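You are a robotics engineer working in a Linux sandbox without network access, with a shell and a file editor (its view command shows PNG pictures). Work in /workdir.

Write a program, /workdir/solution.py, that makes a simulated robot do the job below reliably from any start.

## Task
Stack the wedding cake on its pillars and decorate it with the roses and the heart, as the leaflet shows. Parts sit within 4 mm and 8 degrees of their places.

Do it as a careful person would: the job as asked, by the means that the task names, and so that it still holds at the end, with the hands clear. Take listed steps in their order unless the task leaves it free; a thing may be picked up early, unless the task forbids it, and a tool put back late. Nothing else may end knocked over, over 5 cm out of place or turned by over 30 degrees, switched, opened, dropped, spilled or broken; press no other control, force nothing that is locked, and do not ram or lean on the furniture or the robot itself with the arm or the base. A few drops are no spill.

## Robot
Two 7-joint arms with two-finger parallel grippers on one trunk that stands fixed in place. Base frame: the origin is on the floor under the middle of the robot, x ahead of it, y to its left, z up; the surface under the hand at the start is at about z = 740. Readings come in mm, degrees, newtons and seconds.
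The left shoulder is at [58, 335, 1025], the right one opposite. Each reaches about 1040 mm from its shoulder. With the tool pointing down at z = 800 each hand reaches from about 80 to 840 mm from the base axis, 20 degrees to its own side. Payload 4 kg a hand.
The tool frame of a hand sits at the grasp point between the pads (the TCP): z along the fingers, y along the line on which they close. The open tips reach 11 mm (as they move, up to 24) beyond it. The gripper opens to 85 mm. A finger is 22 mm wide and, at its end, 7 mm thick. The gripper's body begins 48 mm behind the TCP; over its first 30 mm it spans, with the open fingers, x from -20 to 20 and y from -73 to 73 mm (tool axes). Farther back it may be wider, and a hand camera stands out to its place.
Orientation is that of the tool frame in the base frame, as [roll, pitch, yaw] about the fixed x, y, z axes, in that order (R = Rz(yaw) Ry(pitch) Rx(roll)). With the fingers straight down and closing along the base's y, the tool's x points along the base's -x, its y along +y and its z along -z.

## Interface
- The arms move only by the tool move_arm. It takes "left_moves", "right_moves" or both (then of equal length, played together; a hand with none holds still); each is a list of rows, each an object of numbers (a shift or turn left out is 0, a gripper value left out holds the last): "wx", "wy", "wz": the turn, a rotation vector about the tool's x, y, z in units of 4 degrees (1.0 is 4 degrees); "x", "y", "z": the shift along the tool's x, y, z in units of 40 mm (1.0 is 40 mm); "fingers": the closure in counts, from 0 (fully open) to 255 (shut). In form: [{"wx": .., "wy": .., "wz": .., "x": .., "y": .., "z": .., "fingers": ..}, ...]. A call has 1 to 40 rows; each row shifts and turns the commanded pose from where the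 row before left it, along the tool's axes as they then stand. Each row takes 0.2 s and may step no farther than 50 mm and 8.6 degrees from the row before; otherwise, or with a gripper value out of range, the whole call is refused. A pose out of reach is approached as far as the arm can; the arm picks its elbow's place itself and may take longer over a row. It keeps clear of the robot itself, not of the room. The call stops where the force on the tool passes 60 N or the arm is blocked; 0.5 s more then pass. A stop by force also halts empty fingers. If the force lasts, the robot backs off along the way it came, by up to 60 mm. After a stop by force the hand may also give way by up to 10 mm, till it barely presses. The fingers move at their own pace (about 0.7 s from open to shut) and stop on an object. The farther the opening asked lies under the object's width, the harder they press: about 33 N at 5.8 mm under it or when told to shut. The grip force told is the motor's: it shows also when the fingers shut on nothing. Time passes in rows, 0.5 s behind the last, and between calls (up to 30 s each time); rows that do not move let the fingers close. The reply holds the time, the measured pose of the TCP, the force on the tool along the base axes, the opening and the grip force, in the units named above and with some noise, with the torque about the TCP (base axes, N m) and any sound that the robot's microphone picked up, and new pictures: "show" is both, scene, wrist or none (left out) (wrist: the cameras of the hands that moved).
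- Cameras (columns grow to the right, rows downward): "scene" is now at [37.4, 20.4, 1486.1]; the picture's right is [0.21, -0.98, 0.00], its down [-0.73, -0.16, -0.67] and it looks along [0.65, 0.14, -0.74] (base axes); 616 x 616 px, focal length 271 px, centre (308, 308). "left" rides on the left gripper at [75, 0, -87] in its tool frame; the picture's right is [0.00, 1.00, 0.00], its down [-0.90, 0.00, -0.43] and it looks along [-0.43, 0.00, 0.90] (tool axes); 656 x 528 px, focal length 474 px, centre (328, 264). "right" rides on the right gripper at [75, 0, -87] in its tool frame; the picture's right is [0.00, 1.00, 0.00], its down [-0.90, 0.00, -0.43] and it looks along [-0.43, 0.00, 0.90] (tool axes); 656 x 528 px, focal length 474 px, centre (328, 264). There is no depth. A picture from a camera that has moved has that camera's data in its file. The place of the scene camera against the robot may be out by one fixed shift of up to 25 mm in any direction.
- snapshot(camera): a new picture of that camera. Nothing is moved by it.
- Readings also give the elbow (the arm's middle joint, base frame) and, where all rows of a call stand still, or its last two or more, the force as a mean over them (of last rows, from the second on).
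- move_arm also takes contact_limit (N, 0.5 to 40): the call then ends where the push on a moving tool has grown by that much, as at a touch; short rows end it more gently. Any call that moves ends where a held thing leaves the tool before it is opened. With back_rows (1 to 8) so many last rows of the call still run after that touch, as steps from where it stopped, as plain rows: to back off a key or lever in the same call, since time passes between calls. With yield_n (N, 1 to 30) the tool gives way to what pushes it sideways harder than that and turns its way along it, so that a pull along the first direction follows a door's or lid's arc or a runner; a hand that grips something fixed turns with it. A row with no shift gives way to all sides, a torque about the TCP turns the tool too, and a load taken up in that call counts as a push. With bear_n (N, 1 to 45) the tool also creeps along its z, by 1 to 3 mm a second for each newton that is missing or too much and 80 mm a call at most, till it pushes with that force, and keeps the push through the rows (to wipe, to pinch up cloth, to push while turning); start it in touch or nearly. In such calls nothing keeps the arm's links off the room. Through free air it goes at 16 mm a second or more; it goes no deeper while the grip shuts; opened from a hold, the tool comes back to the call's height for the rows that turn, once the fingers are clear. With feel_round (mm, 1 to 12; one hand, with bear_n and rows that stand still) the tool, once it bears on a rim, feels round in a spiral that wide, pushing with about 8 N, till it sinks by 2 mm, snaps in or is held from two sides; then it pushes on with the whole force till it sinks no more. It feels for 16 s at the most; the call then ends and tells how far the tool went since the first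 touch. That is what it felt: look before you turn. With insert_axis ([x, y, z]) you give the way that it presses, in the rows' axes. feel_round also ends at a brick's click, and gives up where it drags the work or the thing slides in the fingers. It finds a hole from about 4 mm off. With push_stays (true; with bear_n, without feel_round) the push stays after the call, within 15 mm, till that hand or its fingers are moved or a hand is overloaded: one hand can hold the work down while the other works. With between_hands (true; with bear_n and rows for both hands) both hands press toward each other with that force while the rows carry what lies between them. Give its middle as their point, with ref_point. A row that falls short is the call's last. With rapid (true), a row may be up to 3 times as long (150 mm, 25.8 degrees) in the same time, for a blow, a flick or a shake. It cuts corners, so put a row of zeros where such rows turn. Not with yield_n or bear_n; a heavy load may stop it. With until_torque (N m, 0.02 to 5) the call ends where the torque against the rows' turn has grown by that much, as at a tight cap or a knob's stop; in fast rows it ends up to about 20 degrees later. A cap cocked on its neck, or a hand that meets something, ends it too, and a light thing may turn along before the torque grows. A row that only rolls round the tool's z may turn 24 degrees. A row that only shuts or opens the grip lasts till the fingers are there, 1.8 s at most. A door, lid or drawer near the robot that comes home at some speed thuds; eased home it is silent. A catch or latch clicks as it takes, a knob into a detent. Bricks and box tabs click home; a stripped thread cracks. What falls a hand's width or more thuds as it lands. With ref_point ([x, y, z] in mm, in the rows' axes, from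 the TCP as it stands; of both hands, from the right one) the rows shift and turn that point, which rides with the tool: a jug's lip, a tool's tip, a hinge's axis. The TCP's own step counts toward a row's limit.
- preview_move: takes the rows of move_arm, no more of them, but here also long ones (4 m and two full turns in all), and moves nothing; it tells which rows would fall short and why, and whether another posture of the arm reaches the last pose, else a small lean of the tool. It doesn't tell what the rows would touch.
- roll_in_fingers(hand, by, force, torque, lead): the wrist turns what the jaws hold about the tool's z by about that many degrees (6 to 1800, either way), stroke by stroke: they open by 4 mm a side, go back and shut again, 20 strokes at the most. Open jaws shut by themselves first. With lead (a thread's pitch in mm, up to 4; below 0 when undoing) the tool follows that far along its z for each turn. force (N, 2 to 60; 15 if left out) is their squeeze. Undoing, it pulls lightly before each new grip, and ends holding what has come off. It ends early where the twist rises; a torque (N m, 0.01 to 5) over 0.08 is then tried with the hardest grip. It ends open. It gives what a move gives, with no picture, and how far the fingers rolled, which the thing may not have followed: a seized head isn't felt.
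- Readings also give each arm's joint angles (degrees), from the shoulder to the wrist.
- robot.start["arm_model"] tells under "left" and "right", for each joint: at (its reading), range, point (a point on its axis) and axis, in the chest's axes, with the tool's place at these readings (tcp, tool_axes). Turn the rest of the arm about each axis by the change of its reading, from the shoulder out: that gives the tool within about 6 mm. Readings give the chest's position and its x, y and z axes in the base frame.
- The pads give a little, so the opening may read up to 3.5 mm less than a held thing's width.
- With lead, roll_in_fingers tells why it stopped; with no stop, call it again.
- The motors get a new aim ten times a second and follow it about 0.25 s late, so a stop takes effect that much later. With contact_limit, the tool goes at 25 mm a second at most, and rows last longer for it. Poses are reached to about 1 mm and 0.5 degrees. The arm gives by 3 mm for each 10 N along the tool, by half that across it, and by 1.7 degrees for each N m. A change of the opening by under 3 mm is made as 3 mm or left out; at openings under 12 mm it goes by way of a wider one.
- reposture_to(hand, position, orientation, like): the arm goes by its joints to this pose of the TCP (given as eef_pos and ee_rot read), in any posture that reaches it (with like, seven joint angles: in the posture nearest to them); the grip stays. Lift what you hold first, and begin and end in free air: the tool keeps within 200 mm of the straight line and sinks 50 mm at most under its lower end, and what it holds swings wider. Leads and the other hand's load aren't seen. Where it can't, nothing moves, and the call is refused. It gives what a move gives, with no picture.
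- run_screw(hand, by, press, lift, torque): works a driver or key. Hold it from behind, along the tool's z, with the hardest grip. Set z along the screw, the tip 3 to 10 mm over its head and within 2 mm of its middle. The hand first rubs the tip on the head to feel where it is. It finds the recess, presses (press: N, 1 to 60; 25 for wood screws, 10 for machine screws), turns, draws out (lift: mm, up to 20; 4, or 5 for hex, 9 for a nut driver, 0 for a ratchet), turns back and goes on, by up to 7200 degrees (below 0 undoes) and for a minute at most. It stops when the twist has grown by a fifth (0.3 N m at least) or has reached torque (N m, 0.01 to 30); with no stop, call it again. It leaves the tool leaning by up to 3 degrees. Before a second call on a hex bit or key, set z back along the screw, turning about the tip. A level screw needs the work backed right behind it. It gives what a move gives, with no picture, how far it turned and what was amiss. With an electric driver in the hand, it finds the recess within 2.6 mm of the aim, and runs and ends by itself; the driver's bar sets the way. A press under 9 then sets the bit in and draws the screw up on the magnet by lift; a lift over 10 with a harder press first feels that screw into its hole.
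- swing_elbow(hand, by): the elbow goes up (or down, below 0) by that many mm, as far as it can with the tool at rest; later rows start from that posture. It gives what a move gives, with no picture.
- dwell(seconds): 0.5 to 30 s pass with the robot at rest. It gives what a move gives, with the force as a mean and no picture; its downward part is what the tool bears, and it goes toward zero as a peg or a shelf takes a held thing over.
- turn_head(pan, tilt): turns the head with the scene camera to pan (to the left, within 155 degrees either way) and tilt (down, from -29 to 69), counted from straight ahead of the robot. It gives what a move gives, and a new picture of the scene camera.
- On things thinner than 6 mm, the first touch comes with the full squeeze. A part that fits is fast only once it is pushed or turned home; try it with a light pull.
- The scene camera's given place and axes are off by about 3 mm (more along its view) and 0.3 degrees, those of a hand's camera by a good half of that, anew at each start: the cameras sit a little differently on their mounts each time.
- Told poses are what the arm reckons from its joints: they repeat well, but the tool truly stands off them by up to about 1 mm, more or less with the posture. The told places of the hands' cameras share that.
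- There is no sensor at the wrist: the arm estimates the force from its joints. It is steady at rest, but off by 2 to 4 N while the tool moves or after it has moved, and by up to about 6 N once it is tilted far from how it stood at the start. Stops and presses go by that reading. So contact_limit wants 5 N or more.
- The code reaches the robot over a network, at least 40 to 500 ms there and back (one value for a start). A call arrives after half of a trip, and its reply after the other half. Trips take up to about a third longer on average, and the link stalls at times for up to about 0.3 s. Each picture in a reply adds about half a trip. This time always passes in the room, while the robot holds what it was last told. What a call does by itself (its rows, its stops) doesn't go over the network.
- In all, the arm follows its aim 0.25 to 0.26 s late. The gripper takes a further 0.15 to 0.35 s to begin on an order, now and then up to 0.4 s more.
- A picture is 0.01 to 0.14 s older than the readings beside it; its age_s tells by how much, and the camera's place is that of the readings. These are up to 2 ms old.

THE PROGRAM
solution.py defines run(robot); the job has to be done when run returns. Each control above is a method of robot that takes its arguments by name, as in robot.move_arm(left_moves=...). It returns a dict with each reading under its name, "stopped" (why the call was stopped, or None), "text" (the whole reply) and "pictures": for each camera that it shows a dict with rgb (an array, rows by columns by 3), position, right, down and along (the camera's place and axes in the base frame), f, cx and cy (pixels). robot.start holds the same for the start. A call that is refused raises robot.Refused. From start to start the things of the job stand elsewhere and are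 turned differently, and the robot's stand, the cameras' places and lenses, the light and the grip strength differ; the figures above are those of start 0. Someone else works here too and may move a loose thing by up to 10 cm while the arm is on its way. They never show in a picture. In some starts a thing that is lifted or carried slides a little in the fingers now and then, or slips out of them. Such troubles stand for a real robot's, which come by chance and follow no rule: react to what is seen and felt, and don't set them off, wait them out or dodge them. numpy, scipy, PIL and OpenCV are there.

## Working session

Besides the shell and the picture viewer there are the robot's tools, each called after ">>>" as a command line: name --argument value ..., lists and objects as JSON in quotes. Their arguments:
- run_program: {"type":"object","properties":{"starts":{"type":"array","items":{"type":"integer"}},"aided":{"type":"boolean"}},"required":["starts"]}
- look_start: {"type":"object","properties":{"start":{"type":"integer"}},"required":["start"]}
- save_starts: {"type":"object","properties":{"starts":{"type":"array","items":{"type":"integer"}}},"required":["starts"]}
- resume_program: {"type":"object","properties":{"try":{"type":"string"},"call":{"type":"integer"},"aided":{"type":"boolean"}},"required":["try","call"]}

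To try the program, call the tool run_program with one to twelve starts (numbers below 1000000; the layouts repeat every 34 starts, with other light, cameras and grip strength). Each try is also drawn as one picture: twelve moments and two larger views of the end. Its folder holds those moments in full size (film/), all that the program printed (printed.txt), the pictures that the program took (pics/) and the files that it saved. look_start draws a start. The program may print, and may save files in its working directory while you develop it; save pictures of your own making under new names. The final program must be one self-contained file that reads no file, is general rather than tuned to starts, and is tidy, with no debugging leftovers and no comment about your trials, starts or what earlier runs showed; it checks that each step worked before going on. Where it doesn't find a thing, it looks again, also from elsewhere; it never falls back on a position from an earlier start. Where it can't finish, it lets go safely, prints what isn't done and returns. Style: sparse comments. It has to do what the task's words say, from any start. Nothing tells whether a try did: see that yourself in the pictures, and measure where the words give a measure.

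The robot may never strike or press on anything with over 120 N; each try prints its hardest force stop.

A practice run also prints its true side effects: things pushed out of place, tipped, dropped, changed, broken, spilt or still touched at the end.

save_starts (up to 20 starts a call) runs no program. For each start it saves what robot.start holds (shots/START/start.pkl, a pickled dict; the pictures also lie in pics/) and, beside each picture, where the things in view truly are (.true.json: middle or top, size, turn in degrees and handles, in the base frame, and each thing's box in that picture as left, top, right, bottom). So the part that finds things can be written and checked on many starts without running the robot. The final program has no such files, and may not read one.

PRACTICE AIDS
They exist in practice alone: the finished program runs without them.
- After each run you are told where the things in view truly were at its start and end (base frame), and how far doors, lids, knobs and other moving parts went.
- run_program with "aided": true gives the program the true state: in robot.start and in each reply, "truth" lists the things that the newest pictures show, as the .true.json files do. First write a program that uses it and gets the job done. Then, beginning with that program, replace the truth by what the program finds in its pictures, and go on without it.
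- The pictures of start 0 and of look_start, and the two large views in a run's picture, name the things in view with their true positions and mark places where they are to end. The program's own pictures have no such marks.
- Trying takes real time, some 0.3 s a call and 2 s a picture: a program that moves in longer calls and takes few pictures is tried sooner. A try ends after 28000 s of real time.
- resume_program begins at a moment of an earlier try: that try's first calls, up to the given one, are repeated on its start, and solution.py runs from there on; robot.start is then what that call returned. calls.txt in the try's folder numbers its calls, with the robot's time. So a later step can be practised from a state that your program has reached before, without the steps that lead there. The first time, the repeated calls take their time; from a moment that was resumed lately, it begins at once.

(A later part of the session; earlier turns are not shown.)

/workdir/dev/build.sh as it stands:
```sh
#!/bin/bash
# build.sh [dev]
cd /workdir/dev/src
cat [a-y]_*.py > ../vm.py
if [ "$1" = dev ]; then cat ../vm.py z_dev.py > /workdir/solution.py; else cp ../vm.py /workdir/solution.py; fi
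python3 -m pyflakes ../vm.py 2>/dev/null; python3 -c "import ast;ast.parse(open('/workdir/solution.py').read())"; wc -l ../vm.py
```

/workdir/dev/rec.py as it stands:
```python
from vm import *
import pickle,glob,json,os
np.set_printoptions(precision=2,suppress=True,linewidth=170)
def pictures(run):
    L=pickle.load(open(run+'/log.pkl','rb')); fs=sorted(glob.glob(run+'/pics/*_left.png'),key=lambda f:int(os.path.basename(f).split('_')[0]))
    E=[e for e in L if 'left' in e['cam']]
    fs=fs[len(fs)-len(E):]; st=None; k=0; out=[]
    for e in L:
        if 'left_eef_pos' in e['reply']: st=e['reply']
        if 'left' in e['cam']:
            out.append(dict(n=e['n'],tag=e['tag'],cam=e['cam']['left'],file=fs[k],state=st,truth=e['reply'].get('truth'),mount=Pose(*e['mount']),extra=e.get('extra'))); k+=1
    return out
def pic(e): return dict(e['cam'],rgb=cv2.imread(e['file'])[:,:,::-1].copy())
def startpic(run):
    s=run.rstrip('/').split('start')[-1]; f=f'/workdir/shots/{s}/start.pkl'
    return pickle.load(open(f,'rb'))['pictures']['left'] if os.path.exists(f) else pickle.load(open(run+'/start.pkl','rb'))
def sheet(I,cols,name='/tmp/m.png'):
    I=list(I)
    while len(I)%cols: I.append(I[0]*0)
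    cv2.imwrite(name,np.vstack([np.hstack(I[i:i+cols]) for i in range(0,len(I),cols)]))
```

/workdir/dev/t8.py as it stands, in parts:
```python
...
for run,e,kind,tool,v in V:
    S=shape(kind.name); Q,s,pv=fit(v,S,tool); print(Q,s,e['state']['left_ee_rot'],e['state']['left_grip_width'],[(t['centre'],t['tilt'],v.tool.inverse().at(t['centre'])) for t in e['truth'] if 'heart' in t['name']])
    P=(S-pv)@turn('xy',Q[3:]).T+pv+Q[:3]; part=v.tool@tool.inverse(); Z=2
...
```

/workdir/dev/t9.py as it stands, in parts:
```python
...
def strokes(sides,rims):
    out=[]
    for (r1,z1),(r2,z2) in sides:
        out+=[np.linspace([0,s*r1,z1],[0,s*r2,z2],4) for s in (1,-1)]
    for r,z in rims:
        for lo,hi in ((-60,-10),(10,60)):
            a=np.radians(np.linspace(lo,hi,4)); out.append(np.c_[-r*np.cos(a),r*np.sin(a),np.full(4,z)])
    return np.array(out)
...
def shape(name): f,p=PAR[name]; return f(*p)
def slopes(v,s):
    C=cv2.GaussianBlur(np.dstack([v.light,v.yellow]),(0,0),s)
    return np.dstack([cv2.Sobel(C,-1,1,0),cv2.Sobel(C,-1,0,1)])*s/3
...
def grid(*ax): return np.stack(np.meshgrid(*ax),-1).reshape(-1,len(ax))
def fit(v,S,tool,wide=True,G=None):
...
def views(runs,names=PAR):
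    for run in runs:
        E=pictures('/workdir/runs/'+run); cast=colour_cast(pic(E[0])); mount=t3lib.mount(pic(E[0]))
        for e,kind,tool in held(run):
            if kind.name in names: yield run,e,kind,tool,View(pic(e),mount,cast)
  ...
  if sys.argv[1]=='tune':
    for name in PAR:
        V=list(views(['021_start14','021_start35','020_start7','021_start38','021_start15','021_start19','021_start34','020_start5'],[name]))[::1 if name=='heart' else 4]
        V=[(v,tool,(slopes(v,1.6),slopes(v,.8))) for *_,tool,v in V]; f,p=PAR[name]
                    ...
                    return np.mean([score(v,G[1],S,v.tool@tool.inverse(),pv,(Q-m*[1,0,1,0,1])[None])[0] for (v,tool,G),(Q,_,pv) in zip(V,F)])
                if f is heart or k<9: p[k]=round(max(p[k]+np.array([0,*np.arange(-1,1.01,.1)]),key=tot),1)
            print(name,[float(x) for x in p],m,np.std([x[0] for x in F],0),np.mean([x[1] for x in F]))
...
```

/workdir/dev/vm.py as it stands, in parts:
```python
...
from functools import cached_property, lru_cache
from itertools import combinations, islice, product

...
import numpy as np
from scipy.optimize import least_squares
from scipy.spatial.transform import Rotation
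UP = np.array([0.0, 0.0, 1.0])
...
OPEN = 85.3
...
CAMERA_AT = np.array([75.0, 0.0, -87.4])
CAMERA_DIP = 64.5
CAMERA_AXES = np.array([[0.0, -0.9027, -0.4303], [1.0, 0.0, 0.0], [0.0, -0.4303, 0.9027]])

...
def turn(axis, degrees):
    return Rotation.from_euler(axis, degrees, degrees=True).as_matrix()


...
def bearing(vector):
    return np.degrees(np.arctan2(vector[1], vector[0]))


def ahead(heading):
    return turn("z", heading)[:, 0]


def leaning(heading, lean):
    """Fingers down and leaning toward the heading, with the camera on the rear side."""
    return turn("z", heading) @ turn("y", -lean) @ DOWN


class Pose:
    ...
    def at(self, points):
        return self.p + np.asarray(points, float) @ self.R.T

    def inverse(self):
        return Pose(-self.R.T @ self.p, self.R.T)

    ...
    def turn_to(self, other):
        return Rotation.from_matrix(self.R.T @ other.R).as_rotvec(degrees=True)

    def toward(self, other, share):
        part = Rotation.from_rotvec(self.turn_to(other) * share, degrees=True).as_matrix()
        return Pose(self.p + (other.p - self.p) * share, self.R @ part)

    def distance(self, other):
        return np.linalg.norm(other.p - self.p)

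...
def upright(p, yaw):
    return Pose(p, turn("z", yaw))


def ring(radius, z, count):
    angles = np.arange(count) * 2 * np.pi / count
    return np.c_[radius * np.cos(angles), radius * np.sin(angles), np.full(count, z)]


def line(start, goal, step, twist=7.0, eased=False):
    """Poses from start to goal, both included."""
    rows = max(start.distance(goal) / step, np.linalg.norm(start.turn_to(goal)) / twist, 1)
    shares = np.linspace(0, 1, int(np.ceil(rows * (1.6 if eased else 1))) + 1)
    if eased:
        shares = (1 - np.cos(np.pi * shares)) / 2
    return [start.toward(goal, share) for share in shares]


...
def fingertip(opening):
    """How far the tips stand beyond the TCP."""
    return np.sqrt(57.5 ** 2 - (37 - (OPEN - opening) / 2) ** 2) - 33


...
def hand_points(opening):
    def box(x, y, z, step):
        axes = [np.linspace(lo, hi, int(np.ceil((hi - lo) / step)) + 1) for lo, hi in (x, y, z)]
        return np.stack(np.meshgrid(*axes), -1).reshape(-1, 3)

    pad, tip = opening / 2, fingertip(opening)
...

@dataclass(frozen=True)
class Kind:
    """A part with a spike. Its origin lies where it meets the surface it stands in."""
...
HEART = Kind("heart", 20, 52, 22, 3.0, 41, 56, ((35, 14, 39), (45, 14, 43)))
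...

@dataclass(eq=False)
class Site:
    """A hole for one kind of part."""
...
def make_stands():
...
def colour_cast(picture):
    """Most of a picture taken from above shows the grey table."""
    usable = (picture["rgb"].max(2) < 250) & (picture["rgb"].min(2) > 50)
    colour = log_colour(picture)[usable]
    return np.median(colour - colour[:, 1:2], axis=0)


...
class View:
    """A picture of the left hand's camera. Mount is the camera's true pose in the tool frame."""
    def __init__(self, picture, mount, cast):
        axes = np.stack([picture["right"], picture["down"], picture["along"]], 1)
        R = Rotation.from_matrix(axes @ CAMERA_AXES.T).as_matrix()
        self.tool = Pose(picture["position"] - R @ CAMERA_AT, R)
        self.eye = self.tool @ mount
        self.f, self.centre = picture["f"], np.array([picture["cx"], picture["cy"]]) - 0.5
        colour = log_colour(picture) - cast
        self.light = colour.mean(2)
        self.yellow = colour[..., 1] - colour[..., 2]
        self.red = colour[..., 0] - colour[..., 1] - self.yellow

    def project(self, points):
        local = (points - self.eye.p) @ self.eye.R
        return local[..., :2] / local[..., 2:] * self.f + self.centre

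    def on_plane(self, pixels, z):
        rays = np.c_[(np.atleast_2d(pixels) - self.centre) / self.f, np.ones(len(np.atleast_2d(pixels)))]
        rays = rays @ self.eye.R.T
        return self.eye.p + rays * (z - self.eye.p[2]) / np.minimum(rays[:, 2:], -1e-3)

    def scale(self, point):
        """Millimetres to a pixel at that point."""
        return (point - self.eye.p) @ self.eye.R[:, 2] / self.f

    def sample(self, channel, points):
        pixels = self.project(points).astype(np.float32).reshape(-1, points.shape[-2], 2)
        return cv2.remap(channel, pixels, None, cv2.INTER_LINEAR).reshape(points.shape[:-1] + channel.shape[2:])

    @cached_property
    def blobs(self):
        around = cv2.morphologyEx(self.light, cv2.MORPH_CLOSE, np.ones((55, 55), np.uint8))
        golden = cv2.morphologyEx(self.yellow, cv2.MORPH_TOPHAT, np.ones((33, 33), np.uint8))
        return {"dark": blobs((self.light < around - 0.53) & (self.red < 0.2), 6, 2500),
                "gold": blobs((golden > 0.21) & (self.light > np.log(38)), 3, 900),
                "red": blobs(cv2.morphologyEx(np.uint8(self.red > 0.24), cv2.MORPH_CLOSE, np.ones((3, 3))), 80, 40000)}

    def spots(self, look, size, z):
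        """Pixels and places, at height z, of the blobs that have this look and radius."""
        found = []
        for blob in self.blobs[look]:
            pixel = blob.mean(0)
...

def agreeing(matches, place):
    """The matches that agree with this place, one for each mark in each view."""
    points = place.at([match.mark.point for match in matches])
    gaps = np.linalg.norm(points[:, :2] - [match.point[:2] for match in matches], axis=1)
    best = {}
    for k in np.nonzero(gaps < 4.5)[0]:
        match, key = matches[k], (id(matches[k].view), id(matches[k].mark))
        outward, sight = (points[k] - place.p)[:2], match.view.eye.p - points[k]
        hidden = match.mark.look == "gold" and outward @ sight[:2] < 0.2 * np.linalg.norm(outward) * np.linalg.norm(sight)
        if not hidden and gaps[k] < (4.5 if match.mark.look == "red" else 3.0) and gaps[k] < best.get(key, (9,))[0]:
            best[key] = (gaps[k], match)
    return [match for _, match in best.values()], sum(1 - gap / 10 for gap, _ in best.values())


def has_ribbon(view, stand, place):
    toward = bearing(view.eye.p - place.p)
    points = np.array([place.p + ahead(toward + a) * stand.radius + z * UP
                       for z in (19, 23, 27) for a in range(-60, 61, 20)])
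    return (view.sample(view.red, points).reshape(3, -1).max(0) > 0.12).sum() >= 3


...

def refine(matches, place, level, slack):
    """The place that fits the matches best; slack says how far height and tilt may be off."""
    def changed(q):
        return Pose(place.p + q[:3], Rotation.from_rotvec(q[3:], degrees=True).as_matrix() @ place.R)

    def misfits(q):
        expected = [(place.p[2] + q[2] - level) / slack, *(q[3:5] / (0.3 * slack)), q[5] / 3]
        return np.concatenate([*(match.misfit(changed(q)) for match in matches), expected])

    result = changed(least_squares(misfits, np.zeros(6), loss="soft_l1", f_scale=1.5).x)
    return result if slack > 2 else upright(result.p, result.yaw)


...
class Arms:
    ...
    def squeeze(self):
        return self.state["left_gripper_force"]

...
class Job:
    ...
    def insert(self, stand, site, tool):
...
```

View /tmp/m.png

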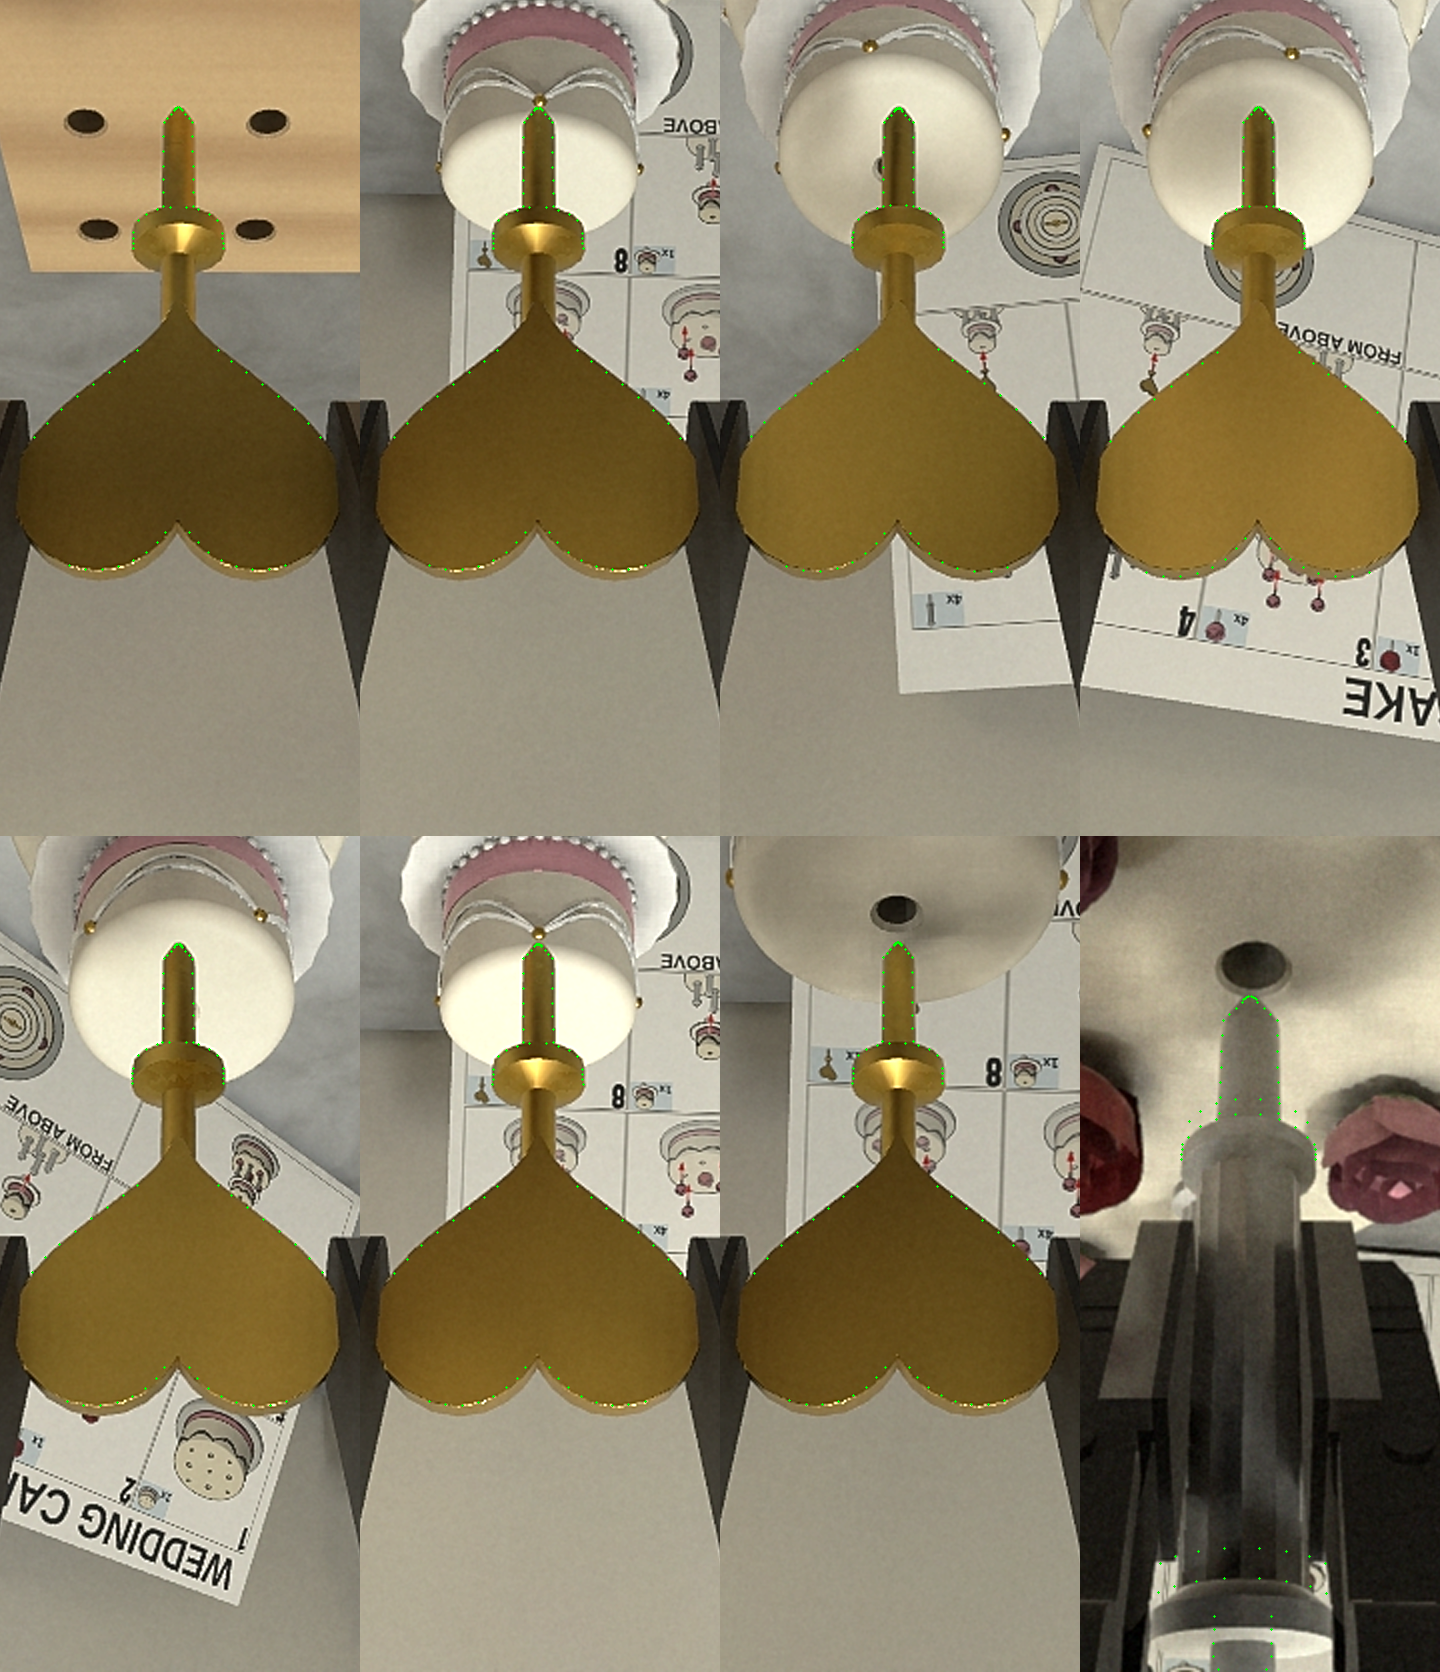

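```bash
cd /workdir/dev; python3 - <<'E'
s=open('t9.py').read()
s=s.replace("PAR={","""def rose(tip,r,t,r1,z1,r2,z2,r3,z3):
    S=strokes([((0.6,tip),(r,tip+t)),((r,tip+t),(r,-17)),((r,-17),(r,-11))],[(0.6,tip),(r1,z1)])
    return np.vstack([S,strokes([],[(-r2,z2)])])
PAR={"rose":(rose,[-23.5,2.3,2.5,10,2,11,19,0,0]),"large rose":(rose,[-23.5,2.3,2.5,13,2,14,22,0,0]),""",1)
s=s.replace("[v.light,v.yellow]","[v.light,v.yellow+v.red]")
s=s.replace("for name in PAR:\n        V=","for name in sys.argv[2:]:\n        V=").replace("[::1 if name=='heart' else 4]","[::1 if name in('heart','large rose') else 3]").replace("if f is heart or k<9","if f is heart or k<(7 if f is rose else 9)").replace("np.arange(-1,1.01,.1)","np.arange(-2,2.01,.2)")
open('t9.py','w').write(s)
E
(python3 t9.py tune rose > /tmp/a.txt & python3 t9.py tune "large rose"; wait; cat /tmp/a.txt)
```

```text
large rose [-24.1, 2.3, 2.3, 11.0, 2.4, 16.0, 22.4, 0.0, 0.0] [ 0.01 -0.01  2.3   0.    3.66] [0.07 0.23 0.6  0.11 2.57] 0.7423298289479678
large rose [-24.3, 2.3, 1.7, 11.0, 2.4, 16.0, 22.4, 0.0, 0.0] [0.   0.04 0.   0.01 0.17] [0.03 0.27 0.59 0.05 2.58] 0.7754263301360638
large rose [-24.3, 2.3, 1.7, 11.0, 2.4, 16.0, 22.4, 0.0, 0.0] [-0.01  0.    0.   -0.   -0.01] [0.02 0.27 0.58 0.1  2.63] 0.7778080176631335
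rose [-24.3, 2.3, 2.3, 8.6, 2.0, 12.2, 19.0, 0.0, 0.0] [ 0.01  0.07  1.24 -0.02  2.42] [0.14 0.17 0.63 0.17 0.71] 0.769254488898566
rose [-24.1, 2.3, 2.3, 8.4, 2.0, 12.4, 19.0, 0.0, 0.0] [-0.   -0.06  0.16  0.02  0.  ] [0.06 0.08 0.47 0.13 0.31] 0.7885631660696577
rose [-24.1, 2.3, 2.3, 8.4, 2.0, 12.4, 19.0, 0.0, 0.0] [ 0.   -0.03  0.01  0.01  0.02] [0.04 0.09 0.49 0.13 0.29] 0.789033170989374
```

```bash
cd /workdir/dev; python3 - <<'E'
s=open('t9.py').read()
s=s.replace('[-23.5,2.3,2.5,10,2,11,19,0,0]','[-24,2.3,2.3,8.4,2,12.4,19,0,0]').replace('[-23.5,2.3,2.5,13,2,14,22,0,0]','[-24,2.3,2.3,11,2.4,16,22.4,0,0]')
open('t9.py','w').write(s)
E
cat > t10.py <<'E'
from t9 import *
rng=np.random.default_rng(1)
def tipof(kind,tool,Q,pv): return tool.inverse().at(turn('xy',Q[3:])@([0,0,-kind.spike]-pv)+pv+Q[:3])
for run,e,kind,tool,v in views(sys.argv[2:],sys.argv[1].split(',')):
    if abs(e['state']['left_ee_rot'][1]-15)<5 and kind is HEART: continue
    S=shape(kind.name); G=(slopes(v,1.6),slopes(v,.8))
    Qn,sn,pv=fit(v,S,tool,False,G); Qw,sw,_=fit(v,S,tool,True,G)
    nom=tool.inverse().at([0,0,-kind.spike]); W=tool.R
    dz,p=rng.uniform(0,8),rng.uniform(-10,10)
    wrong=Pose(pv+[0,0,dz],turn('y',p))@Pose(-pv); t2=wrong.inverse()@tool
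    Q2,s2,pv2=fit(v,S,t2,True,G); Q3,s3,_=fit(v,S,t2,False,G)
    print(run[-7:],e['n'],kind.name.replace(' ','_'),*['%.2f'%x for x in (*(W@(tipof(kind,tool,Qn,pv)-nom))[[0,2]],sn,*(W@(tipof(kind,tool,Qw,pv)-nom))[[0,2]],sw,*(W@(tipof(kind,t2,Q2,pv2)-nom))[[0,2]],s2,s3,*(W@(t2.inverse().at([0,0,-kind.spike])-nom))[[0,2]])])
E
(python3 t10.py "rose,large rose" 021_start13 021_start16 021_start37 020_start12 021_start17 021_start18 > /tmp/o1.txt &  python3 t10.py "rose,large rose" 019_start1 019_start2 019_start3 020_start6 020_start8 020_start9 > /tmp/o2.txt; wait); cat > ev.py <<'E'
import numpy as np
L=[l.split() for f in('/tmp/o1.txt','/tmp/o2.txt') for l in open(f)]
np.set_printoptions(precision=2,suppress=True,linewidth=170)
for k in sorted({l[2] for l in L}):
    A=np.array([l[3:] for l in L if l[2]==k],float); print(k,len(A))
    for n,c in (('near',0),('wide',3),('wrong prior',6)): print('  ',n,'x',np.percentile(np.abs(A[:,c]),[50,90,97,100]),'z',np.percentile(np.abs(A[:,c+1]),[50,90,97,100]),'score',np.percentile(A[:,c+2],[0,3,50]))
    print('   wide-near',np.percentile(A[:,5]-A[:,2],[50,90,97,100]),' prior x',np.percentile(np.abs(A[:,10]),[50,90,100]))
for l in L:
    if max(abs(float(l[3])),abs(float(l[4])),abs(float(l[6])),abs(float(l[7])))>2.6: print(*l[:9])
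E
python3 ev.py
```

```text
large_rose 36
   near x [0.25 4.25 4.57 4.63] z [0.54 1.21 3.12 3.22] score [0.55 0.58 0.8 ]
   wide x [ 0.64 13.02 13.33 13.5 ] z [ 0.73  4.26  5.03 19.11] score [0.69 0.7  0.8 ]
   wrong prior x [ 0.79 13.37 13.55 15.07] z [0.89 4.48 4.96 8.76] score [0.67 0.68 0.78]
   wide-near [0.01 0.09 0.12 0.15]  prior x [3.35 6.45 7.05]
rose 146
   near x [ 0.2   2.38  4.89 12.17] z [0.53 1.23 1.59 2.68] score [0.5  0.54 0.72]
   wide x [ 0.48 13.74 15.   16.29] z [0.61 5.71 6.18 6.49] score [0.54 0.61 0.73]
   wrong prior x [ 0.99 14.23 15.49 16.57] z [ 0.86  6.12  6.58 10.58] score [0.53 0.59 0.72]
   wide-near [0.01 0.08 0.1  0.15]  prior x [3.74 6.57 7.16]
start13 63 large_rose -0.00 -1.01 0.55 -12.64 2.75 0.70
start13 87 rose -12.17 2.68 0.62 -13.32 3.96 0.67
start13 111 rose 0.00 -0.50 0.63 -14.26 4.44 0.66
start13 120 rose 0.04 -0.42 0.64 -12.03 3.50 0.68
start13 144 rose -0.11 -0.57 0.61 -12.87 3.82 0.67
start13 168 rose -0.44 -0.63 0.67 -14.24 3.77 0.68
start16 63 large_rose -0.47 -0.55 0.65 -12.99 3.59 0.70
start16 87 rose -0.85 -1.10 0.54 -15.64 5.22 0.66
start16 111 rose -0.95 -0.95 0.64 -15.12 5.17 0.70
start37 63 large_rose 0.12 -0.10 0.70 -12.17 3.34 0.71
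start37 87 rose 0.86 0.39 0.66 -12.32 5.16 0.67
start37 135 rose 0.10 0.48 0.72 -12.80 5.24 0.72
start12 63 large_rose -4.02 0.48 0.62 -13.50 5.04 0.70
start12 87 rose -6.39 0.99 0.55 -16.26 6.31 0.63
start12 111 rose -4.49 0.31 0.56 -14.79 6.33 0.65
start12 135 rose 0.50 -0.02 0.57 -15.33 6.49 0.67
start17 60 large_rose -4.16 0.22 0.63 -12.01 2.87 0.70
start17 84 rose -3.33 1.50 0.59 -12.02 4.90 0.68
start17 108 rose -2.88 1.68 0.62 -11.90 5.84 0.69
start17 132 rose 0.20 1.01 0.70 -13.67 6.44 0.70
start17 156 rose 0.01 0.52 0.70 -13.40 5.70 0.71
start18 60 large_rose 1.15 3.22 0.82 1.23 3.14 0.83
start18 63 large_rose 1.16 3.21 0.58 6.86 -19.11 0.70
start18 87 rose 0.24 0.35 0.51 -14.12 5.73 0.66
start18 111 rose 0.32 0.47 0.61 -11.21 3.75 0.69
start18 135 rose 0.42 0.33 0.62 -12.09 4.03 0.70
start18 156 rose 0.58 0.73 0.53 13.79 -0.29 0.57
start18 159 rose 0.20 1.24 0.67 -12.45 5.31 0.73
_start1 60 large_rose -4.00 0.99 0.63 -12.28 4.34 0.72
_start1 84 rose -4.82 1.11 0.58 -13.53 5.38 0.66
_start1 108 rose 0.84 0.99 0.60 -12.36 5.17 0.68
_start1 132 rose 0.25 0.83 0.58 -13.85 6.23 0.68
_start1 156 rose -0.22 -0.37 0.70 -13.42 4.05 0.72
_start2 54 large_rose -4.35 -0.03 0.64 -13.34 4.08 0.71
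_start2 72 rose -2.57 -0.09 0.72 -3.04 0.49 0.73
_start2 75 rose -3.32 0.10 0.82 -3.94 0.83 0.84
_start2 78 rose -5.92 0.29 0.60 -16.29 6.08 0.66
_start2 102 rose 0.14 -0.17 0.58 -13.53 4.80 0.68
_start2 126 rose 0.00 0.05 0.62 -12.61 4.35 0.66
_start3 63 large_rose -4.45 0.17 0.61 -13.21 4.18 0.70
_start3 87 rose -5.23 1.42 0.58 -14.39 5.95 0.67
_start3 111 rose -3.55 2.12 0.60 -12.17 6.01 0.68
_start3 135 rose -4.02 1.12 0.60 -13.51 5.92 0.68
_start6 72 large_rose -4.58 1.25 0.64 -13.05 4.82 0.69
_start6 96 rose -3.68 0.74 0.62 -11.52 3.82 0.69
_start6 120 rose -0.18 -0.64 0.63 -12.73 4.58 0.69
_start6 144 rose -0.07 0.94 0.67 -13.11 6.08 0.70
_start8 63 large_rose -4.63 0.29 0.62 -12.26 3.34 0.70
_start8 87 rose 0.50 -0.46 0.50 -14.20 5.33 0.65
_start8 111 rose 0.06 0.63 0.61 -13.70 5.67 0.68
_start8 135 rose 0.27 1.44 0.65 -12.16 5.90 0.69
_start9 54 large_rose -2.62 0.90 0.63 -10.79 4.02 0.72
_start9 78 rose -3.69 1.03 0.61 -13.07 5.90 0.70
_start9 102 rose -4.93 0.84 0.59 -14.07 5.35 0.68
_start9 126 rose 0.08 0.72 0.63 -13.35 4.84 0.67
_start9 150 rose -0.30 0.70 0.65 -13.79 6.01 0.68
```

```bash
cd /workdir/dev; rm -rf src_v1; cp -r src src_v1; python3 - <<'E'
p='src/a_model.py'; s=open(p).read()
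s=s.replace("from itertools import combinations, islice, product","from itertools import combinations, islice, product")
s=s.replace("from scipy.optimize import least_squares","from scipy.optimize import differential_evolution, least_squares")
s=s.replace("CAMERA_DIP = 64.5\n","")
s=s.replace('''def line(start, goal, step, twist=7.0, eased=False):
    """Poses from start to goal, both included."""
    rows = max(start.distance(goal) / step, np.linalg.norm(start.turn_to(goal)) / twist, 1)
    shares = np.linspace(0, 1, int(np.ceil(rows * (1.6 if eased else 1))) + 1)
    if eased:
        shares = (1 - np.cos(np.pi * shares)) / 2
    return [start.toward(goal, share) for share in shares]
''','''def grid(*axes):
    return np.stack(np.meshgrid(*axes), -1).reshape(-1, len(axes))


def line(start, goal, step):
    """Poses from start to goal, both included."""
    count = max(start.distance(goal) / step, np.linalg.norm(start.turn_to(goal)) / 7, 1)
    return [start.toward(goal, share) for share in np.linspace(0, 1, int(np.ceil(count)) + 1)]
''')
s=s.replace('''        axes = [np.linspace(lo, hi, int(np.ceil((hi - lo) / step)) + 1) for lo, hi in (x, y, z)]
        return np.stack(np.meshgrid(*axes), -1).reshape(-1, 3)
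''','''        return grid(*(np.linspace(lo, hi, int(np.ceil((hi - lo) / step)) + 1) for lo, hi in (x, y, z)))
''')
a=s.index("@dataclass(frozen=True)\nclass Kind"); b=s.index("@dataclass(eq=False)\nclass Site")
s=s[:a]+'''def flanks(*profile):
    """Strokes along both sides of a turned shape, given as (radius, height), seen from its -x side."""
    return [np.linspace([0, side * r1, z1], [0, side * r2, z2], 4)
            for (r1, z1), (r2, z2) in zip(profile, profile[1:]) for side in (1, -1)]


def rims(*circles):
    """Strokes along the near side of these circles, or the far side where the radius is negative."""
    angles = np.radians(np.linspace(10, 60, 4))
    return [np.c_[-r * np.cos(angles), side * r * np.sin(angles), np.full(4, z)]
            for r, z in circles for side in (1, -1)]


def pillar_outline(spike, stem, collar, top):
    return np.array(flanks((1.3, -spike), (stem, 4.5 - spike), (stem, -spike / 2), (stem, -6))
                    + flanks((collar, 0.3), (collar, 3.3)) + flanks((3, top + 1), (3, top + 5), (1.3, top + 8.5))
                    + rims((1.3, -spike), (collar, 0.3), (collar, 3.3), (collar, top - 2.7), (collar, top + 0.2)))


def heart_outline():
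    t = np.radians([np.linspace(start, start + 15, 4) for start in (25, 45, 105, 125)])
    height = 35.8 + 1.28 * (13 * np.cos(t) - 5 * np.cos(2 * t) - 2 * np.cos(3 * t) - np.cos(4 * t))
    half = np.stack([np.where(t < 1.5, 0, -2.5), 20.7 * np.sin(t) ** 3, height], -1)
    return np.array([*half, *half * [1, -1, 1], *flanks((0.6, -23), (2.3, -20.5), (2.3, -11), (2.3, -4)),
                     *flanks((6.7, 0.9), (6.7, 3.6)), *rims((0.6, -23), (6.7, 0.9))])


@dataclass(eq=False)
class Kind:
    """A part with a spike. Its origin lies where it meets the surface it stands in."""
    name: str
    radius: float
    height: float
    spike: float
    hole: float
    width: float
    opening: float
    grips: tuple
    outline: np.ndarray

    def tools(self):
        """The tool's poses on the part. A grip is a lean and the place of the pads' front corner."""
        corner = Pose([11, 0, -fingertip(self.width)])
        return [Pose([past, 0, level], leaning(0, lean)) @ corner for lean, past, level in self.grips]

    def points(self):
        return np.vstack([[0, 0, -self.spike], ring(self.hole, 6 - self.spike, 4), ring(self.radius, 0, 8)])


LARGE_ROSE = Kind("large rose", 17.5, 26, 24, 3.0, 34, 48, ((15, 8.5, 10), (25, 9.5, 13.5)),
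                  np.array(rims((11, 2.4), (-16, 22.4))))
ROSE = Kind("rose", 13.5, 22, 24, 3.0, 26.5, 40, ((15, 8.5, 10), (25, 9, 13)),
            np.array(rims((8.4, 2), (-12.4, 19))))
LONG_PILLAR = Kind("long pillar", 10, 73, 32, 5.3, 14.6, 32, ((35, 11, 31), (28, 9, 26), (43, 11, 37)),
                   pillar_outline(32, 4.6, 10, 65))
SHORT_PILLAR = Kind("short pillar", 8.5, 53, 24, 4.5, 12, 28, ((35, 8, 18), (26, 5.5, 13.5), (43, 8, 22)),
                    pillar_outline(24, 3.7, 8.2, 45))
HEART = Kind("heart", 20, 52, 23, 3.0, 41, 56, ((35, 14, 39), (45, 14, 43)), heart_outline())
ROSES = (LARGE_ROSE, ROSE)


'''+s[b:]
open(p,'w').write(s)

p='src/b_vision.py'; s=open(p).read()
s=s.replace('''        self.red = colour[..., 0] - colour[..., 1] - self.yellow
''','''        self.red = colour[..., 0] - colour[..., 1] - self.yellow
''')
s=s.replace('''    @cached_property
    def blobs(self):
        around = cv2.morphologyEx(self.light, cv2.MORPH_CLOSE, np.ones((55, 55), np.uint8))
        golden = cv2.morphologyEx(self.yellow, cv2.MORPH_TOPHAT, np.ones((33, 33), np.uint8))
''','''    def slopes(self, blur):
        """How brightness and colour change to the right and downward."""
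        smooth = cv2.GaussianBlur(np.dstack([self.light, self.yellow + self.red]), (0, 0), blur)
        return np.dstack([cv2.Sobel(smooth, -1, 1, 0), cv2.Sobel(smooth, -1, 0, 1)]) * blur / 3

    @cached_property
    def blobs(self):
        around = cv2.morphologyEx(self.light, cv2.MORPH_CLOSE, np.ones((55, 55), np.uint8))
        golden = cv2.morphologyEx(self.yellow, cv2.MORPH_TOPHAT, np.ones((33, 33), np.uint8))
        red = cv2.morphologyEx(np.uint8(self.red > 0.24), cv2.MORPH_CLOSE, np.ones((3, 3), np.uint8))
''').replace('''blobs(cv2.morphologyEx(np.uint8(self.red > 0.24), cv2.MORPH_CLOSE, np.ones((3, 3))), 80, 40000)}''','blobs(red, 80, 40000)}')
s=s.replace('''        rays = np.c_[(np.atleast_2d(pixels) - self.centre) / self.f, np.ones(len(np.atleast_2d(pixels)))]
        rays = rays @ self.eye.R.T
''','''        rays = np.insert((np.atleast_2d(pixels) - self.centre) / self.f, 2, 1, axis=1) @ self.eye.R.T
''')
a=s.index("def agreeing"); b=s.index("def has_ribbon")
s=s[:a]+'''def agreeing(matches, place):
    """The matches that agree with this place, one for each mark in each view, and their score."""
    points = place.at([match.mark.point for match in matches])
    eyes = np.array([match.view.eye.p for match in matches])
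    rays = np.array([match.point for match in matches]) - eyes
    gaps = np.linalg.norm(np.cross(points - eyes, rays), axis=1) / np.linalg.norm(rays, axis=1)
    best = {}
    for k in np.nonzero(gaps < 4)[0]:
        match, key = matches[k], (id(matches[k].view), id(matches[k].mark))
        if match.mark.look == "gold" and ahead(bearing(points[k] - place.p)) @ rays[k] > -0.2 * np.linalg.norm(rays[k]):
            continue
        if gaps[k] < best.get(key, (4 if match.mark.look == "red" else 2.6,))[0]:
            best[key] = (gaps[k], match)
    return [match for _, match in best.values()], sum(1 - gap / 10 for gap, _ in best.values())


'''+s[b:]
a=s.index("def refine")
s=s[:a]+'''def refine(matches, place, level, slack, firm):
    """The place that fits the matches best. Slack says how far height and tilt may be off;
    a firm place is given up only as far as the matches demand."""
    def changed(q):
        return Pose(place.p + q[:3], Rotation.from_rotvec(q[3:], degrees=True).as_matrix() @ place.R)

    def misfits(q):
        expected = [*(q[:2] / (1.5 if firm else 20)), (place.p[2] + q[2] - level) / slack,
                    *(q[3:5] / (0.3 * slack)), q[5] / (1.2 if firm else 5)]
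        return np.concatenate([*(match.misfit(changed(q)) for match in matches), expected])

    result = changed(least_squares(misfits, np.zeros(6), loss="soft_l1", f_scale=1.5).x)
    return result if slack > 2 else upright(result.p, result.yaw)


def fit_mount(view):
    """The camera's pose on the hand, from the edges of the open fingers, and the misfit in pixels."""
    def find(edge, span):
        pixels = view.project(view.tool.at(edge))
        inside = view.project(view.tool.at([5, 1.05 * edge[0, 1], 0]))
        normal = (pixels[-1] - pixels[0])[::-1] * [1, -1]
        normal *= np.sign(normal @ (pixels[7] - inside)) / np.linalg.norm(normal)
        steps = np.arange(-span, span, 0.25)
        across = (pixels[:, None] + steps[:, None] * normal).astype(np.float32)
        profile = np.median(cv2.remap(np.exp(view.light), across, None, cv2.INTER_LINEAR), axis=0)
        slope = np.gradient(profile).clip(1e-3)
        weights = slope ** 2 * (np.abs(steps - steps[np.argmax(slope / profile)]) < 2.5)
        return edge[7], pixels[7] + normal * np.average(steps, weights=weights), normal

    def misfits(at):
        view.eye = view.tool @ Pose(at, CAMERA_AXES)
        return np.array([(view.project(view.tool.at(point)) - pixel) @ normal for point, pixel, normal in found])

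    edges = [np.linspace(start, end, 15) * [1, side * OPEN / 2, 1] for side in (1, -1)
             for start, end in (((-11, 1, -20), (-11, 1, 2)), ((-6, 1, 10.8), (7, 1, 10.8)))]
    at = CAMERA_AT
    for span in (28, 8):
        found = [find(edge, span) for edge in edges]
        at = least_squares(misfits, at, loss="soft_l1", f_scale=0.5).x
        misfit = np.abs(misfits(at)).max()
    return Pose(at, CAMERA_AXES), misfit


def fit_outline(view, strokes, guess, pivot, drop, rise, pitch):
    """The pose at which the strokes lie best on edges in the picture, and how well, from 0 to 1.
    It may lie lower or higher than the guess, and pitched about the height of the pivot."""
    def cost(trials, slopes):
        R = Rotation.from_euler("xy", trials[:, 3:], degrees=True).as_matrix()
        points = guess.at(np.einsum("nij,skj->nski", R, strokes - pivot * UP) + pivot * UP + trials[:, None, None, :3])
        along = np.gradient(view.project(points), axis=2)
        along /= np.linalg.norm(along, axis=3, keepdims=True)
        change = view.sample(slopes, points.reshape(len(trials), -1, 3)).reshape(*points.shape[:3], 4)
        edges = np.linalg.norm((change[..., :2] * along[..., 1:] - change[..., 2:] * along[..., :1]).mean(2), axis=2)
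        return np.abs(trials) @ [0.006, 0.006, 0.002, 0.006, 0.002] - (edges / (edges + 0.08)).mean(1)

    depth = min(pitch, 4)
    trials = grid(np.linspace(-depth, depth, 5), [0], np.arange(-drop, rise, 0.4), [0], np.arange(-pitch, pitch + 1))
    trials = trials[np.argsort(cost(trials, view.slopes(1.6)))[:80]]
    trials += np.random.default_rng(0).normal(size=trials.shape) * [0.3, 0.3, 0, 0.3, 0]
    sharp = view.slopes(0.8)
    best = differential_evolution(lambda q: cost(q.T, sharp),
                                  [(-1.5 * depth, 1.5 * depth), (-2, 2), (-drop, rise), (-2, 2), (-pitch, pitch)],
                                  strategy="rand1bin", maxiter=40, tol=1e-3, mutation=(0.4, 0.8), recombination=0.95,
                                  seed=0, polish=False, init=trials, updating="deferred", vectorized=True)
    return guess @ Pose(best.x[:3] * [1, 0, 1] + pivot * UP, turn("y", best.x[4])) @ Pose(-pivot * UP), -best.fun


def fit_hold(view, kind, tool):
    """The tool's pose on the part in its fingers, which may have slid."""
    guess, pivot = view.tool @ tool.inverse(), tool.at([0, 0, 12])[2]
    near, wide = ((3, 3, 0), (10, 6, 0)) if kind in ROSES else ((3, 3, 2), (20, 12, 24))
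    (near, near_score), (wide, wide_score) = (fit_outline(view, kind.outline, guess, pivot, *limits)
                                              for limits in (near, wide))
    part, tip = wide if wide_score > near_score + 0.04 else near, Pose([0, 0, -kind.spike])
    return part.inverse() @ view.tool if (part @ tip).distance(guess @ tip) > 2 else tool


def standing(view, stand, site):
    """How far the part in this hole stands proud, or None if none is seen there."""
    kind, hole = site.kind, stand.hole(site)
    if kind in ROSES:
        head = hole + ring(0.6 * kind.radius, 0.6 * kind.height, 12)
        return 0 if (view.sample(view.red, head) > 0.24).sum() >= 11 else None
    guess = upright(hole, stand.place.yaw if kind is HEART else bearing(hole - view.eye.p))
    part, score = fit_outline(view, kind.outline[kind.outline[:, 0, 2] > 0], guess, 0, 2, 12, 2)
    return part.p[2] - hole[2] if score > 0.45 else None
'''
open(p,'w').write(s)
E
./build.sh; cat > t11.py <<'E'
from rec import *
import vm,sys,re
KINDS={k.name:k for k in (LARGE_ROSE,ROSE,LONG_PILLAR,SHORT_PILLAR,HEART)}
SC=[]
f0=vm.fit_outline
def fo(*a): r=f0(*a); SC.append(r[1]); return r
vm.fit_outline=fo
for run in sys.argv[1:]:
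    E=pictures('/workdir/runs/'+run); cast=colour_cast(pic(E[0])); mount,_=fit_mount(View(pic(E[0]),Pose(CAMERA_AT,CAMERA_AXES),cast))
    for k,e in enumerate(E):
        t=e['tag'].split(' ')[0]
        if t=='take': kind=KINDS[e['tag'][5:].strip()]
        if t not in('take','insert'): continue
        gf=lambda j: 0<=j<len(E) and E[j]['state']['left_gripper_force']>5
        lean=e['state']['left_ee_rot'][1]; g=np.argmin([abs(x[0]-lean) for x in kind.grips]); tool=kind.tools()[g]
        if abs(kind.grips[g][0]-lean)>2: continue
        v=View(pic(e),mount,cast)
        if gf(k):
            SC.clear(); new=fit_hold(v,kind,tool); tip=[0,0,-kind.spike]
            print('H',run[-7:],e['n'],kind.name.replace(' ','_'),*np.round((tool@new.inverse()).at(tip)[[0,2]]-[0,-kind.spike],1),*np.round(SC,2))
        elif (t=='take' and gf(k+1)) or (t=='insert' and gf(k-1)):
            part=v.tool@tool.inverse(); st=make_stands()[2]; st.place=upright(part.p-(kind.height+15+st.height)*UP,part.yaw); out=[]
            for dv in (0,24):
                SC.clear(); r=standing(v,st,Site(kind,0,dv)); out+=[-9 if r is None else round(r,1),round(SC[0],2) if SC else 0]
            print('S'+t[0],run[-7:],e['n'],kind.name.replace(' ','_'),*out)
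E
(python3 t11.py 021_start13 021_start16 021_start37 020_start12 021_start17 021_start18 021_start34 020_start10 > /tmp/o1.txt &  python3 t11.py 019_start1 019_start2 019_start3 020_start6 020_start8 020_start9 021_start38 021_start19 > /tmp/o2.txt; wait); cat > ev.py <<'E'
import numpy as np
L=[l.split() for f in('/tmp/o1.txt','/tmp/o2.txt') for l in open(f)]
np.set_printoptions(precision=2,suppress=True,linewidth=170)
for t,k in sorted({(l[0],l[3]) for l in L}):
    A=np.array([l[4:] for l in L if (l[0],l[3])==(t,k)],float); print(t,k,len(A),*[np.percentile(A[:,c],[0,5,50,95,100]) for c in range(4)])
for l in L:
    if l[0]=='H' and max(abs(float(l[4])),abs(float(l[5])))>2.4 or l[0]!='H' and abs(float(l[4]))>2.5: print(*l)
E
python3 ev.py
```

```text
991 ../vm.py
H heart 40 [-2.  0.  0.  0.  0.] [ 0.  -0.  -0.   0.   0.6] [0.78 0.79 0.83 0.85 0.86] [0.78 0.79 0.83 0.85 0.86]
H large_rose 48 [ 0.  0. -0.  0.  0.] [0. 0. 0. 0. 3.] [0.86 0.87 0.89 0.9  0.91] [0.87 0.87 0.89 0.9  0.91]
H long_pillar 196 [-27.5   0.    0.    0.4   2.5] [-15.9   -1.65  -0.     0.     0.8 ] [0.2  0.46 0.6  0.7  0.75] [0.32 0.48 0.61 0.7  0.75]
H rose 194 [ 0. -0. -0.  0.  0.] [0. 0. 0. 0. 0.] [0.71 0.76 0.84 0.87 0.88] [0.71 0.76 0.84 0.87 0.88]
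H short_pillar 168 [-2.2  0.   0.   0.   2.1] [-1.8  0.  -0.  -0.   1. ] [0.56 0.6  0.66 0.74 0.77] [0.56 0.6  0.66 0.74 0.77]
Si heart 13 [-2.   -1.94 -1.3   0.14  0.5 ] [0.74 0.75 0.77 0.8  0.82] [-9. -9. -9. -9. -9.] [0.29 0.31 0.36 0.43 0.44]
Si large_rose 16 [0. 0. 0. 0. 0.] [0. 0. 0. 0. 0.] [-9. -9. -9. -9. -9.] [0. 0. 0. 0. 0.]
Si long_pillar 63 [-1.2  -0.9   0.8   3.64  5.1 ] [0.48 0.5  0.57 0.62 0.64] [-9.  -9.  -9.  -9.  -1.4] [0.24 0.26 0.33 0.42 0.45]
Si rose 64 [0. 0. 0. 0. 0.] [0. 0. 0. 0. 0.] [-9. -9. -9. -9. -9.] [0. 0. 0. 0. 0.]
Si short_pillar 56 [-1.9  -0.85  0.5   2.35  2.9 ] [0.56 0.56 0.61 0.67 0.69] [-9. -9. -9. -9. -9.] [0.12 0.18 0.26 0.32 0.36]
St heart 13 [-2.   -2.   -1.7   2.78  3.5 ] [0.58 0.61 0.66 0.7  0.7 ] [-9. -9. -9. -9. -9.] [0.19 0.2  0.21 0.23 0.23]
St large_rose 16 [0. 0. 0. 0. 0.] [0. 0. 0. 0. 0.] [-9. -9. -9. -9. -9.] [0. 0. 0. 0. 0.]
St long_pillar 64 [-1.8  -1.37  0.1   2.54  3.5 ] [0.47 0.49 0.56 0.62 0.63] [-9. -9. -9. -9. -9.] [0.06 0.07 0.1  0.14 0.16]
St rose 64 [0. 0. 0. 0. 0.] [0. 0. 0. 0. 0.] [-9. -9. -9. -9. -9.] [0. 0. 0. 0. 0.]
St short_pillar 56 [-2.   -1.92 -0.6   1.    1.4 ] [0.49 0.53 0.62 0.68 0.73] [-9. -9. -9. -9. -9.] [0.13 0.14 0.21 0.29 0.3 ]
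H start13 189 long_pillar 2.5 -1.8 0.6 0.61
H start13 258 long_pillar -0.5 -15.9 0.2 0.43
H start13 261 long_pillar -0.8 -15.4 0.42 0.61
H start13 264 long_pillar -13.6 -13.4 0.3 0.5
H start13 270 long_pillar -15.3 -12.9 0.38 0.55
H start13 273 long_pillar -21.7 -10.8 0.3 0.38
H start13 279 long_pillar -27.5 -8.4 0.38 0.44
Si start37 212 long_pillar 3.7 0.58 -9 0.26
Si start17 319 short_pillar 2.9 0.59 -9 0.24
H start18 60 large_rose -0.0 3.0 0.87 0.88
H start18 63 large_rose 0.0 3.0 0.86 0.88
St start18 194 long_pillar 2.6 0.54 -9 0.12
Si start18 212 long_pillar 4.0 0.5 -9 0.29
Si start18 236 long_pillar 3.1 0.59 -9 0.35
St start18 242 long_pillar 2.6 0.54 -9 0.11
St start34 438 heart 3.5 0.63 -9 0.21
Si start10 251 long_pillar 2.6 0.6 -9 0.31
Si _start3 212 long_pillar 3.8 0.49 -9 0.24
St _start3 218 long_pillar 3.3 0.47 -9 0.08
St _start3 242 long_pillar 3.5 0.47 -9 0.09
Si _start6 197 long_pillar 2.6 0.54 -9 0.35
Si _start9 203 long_pillar 5.1 0.49 -9 0.3
```

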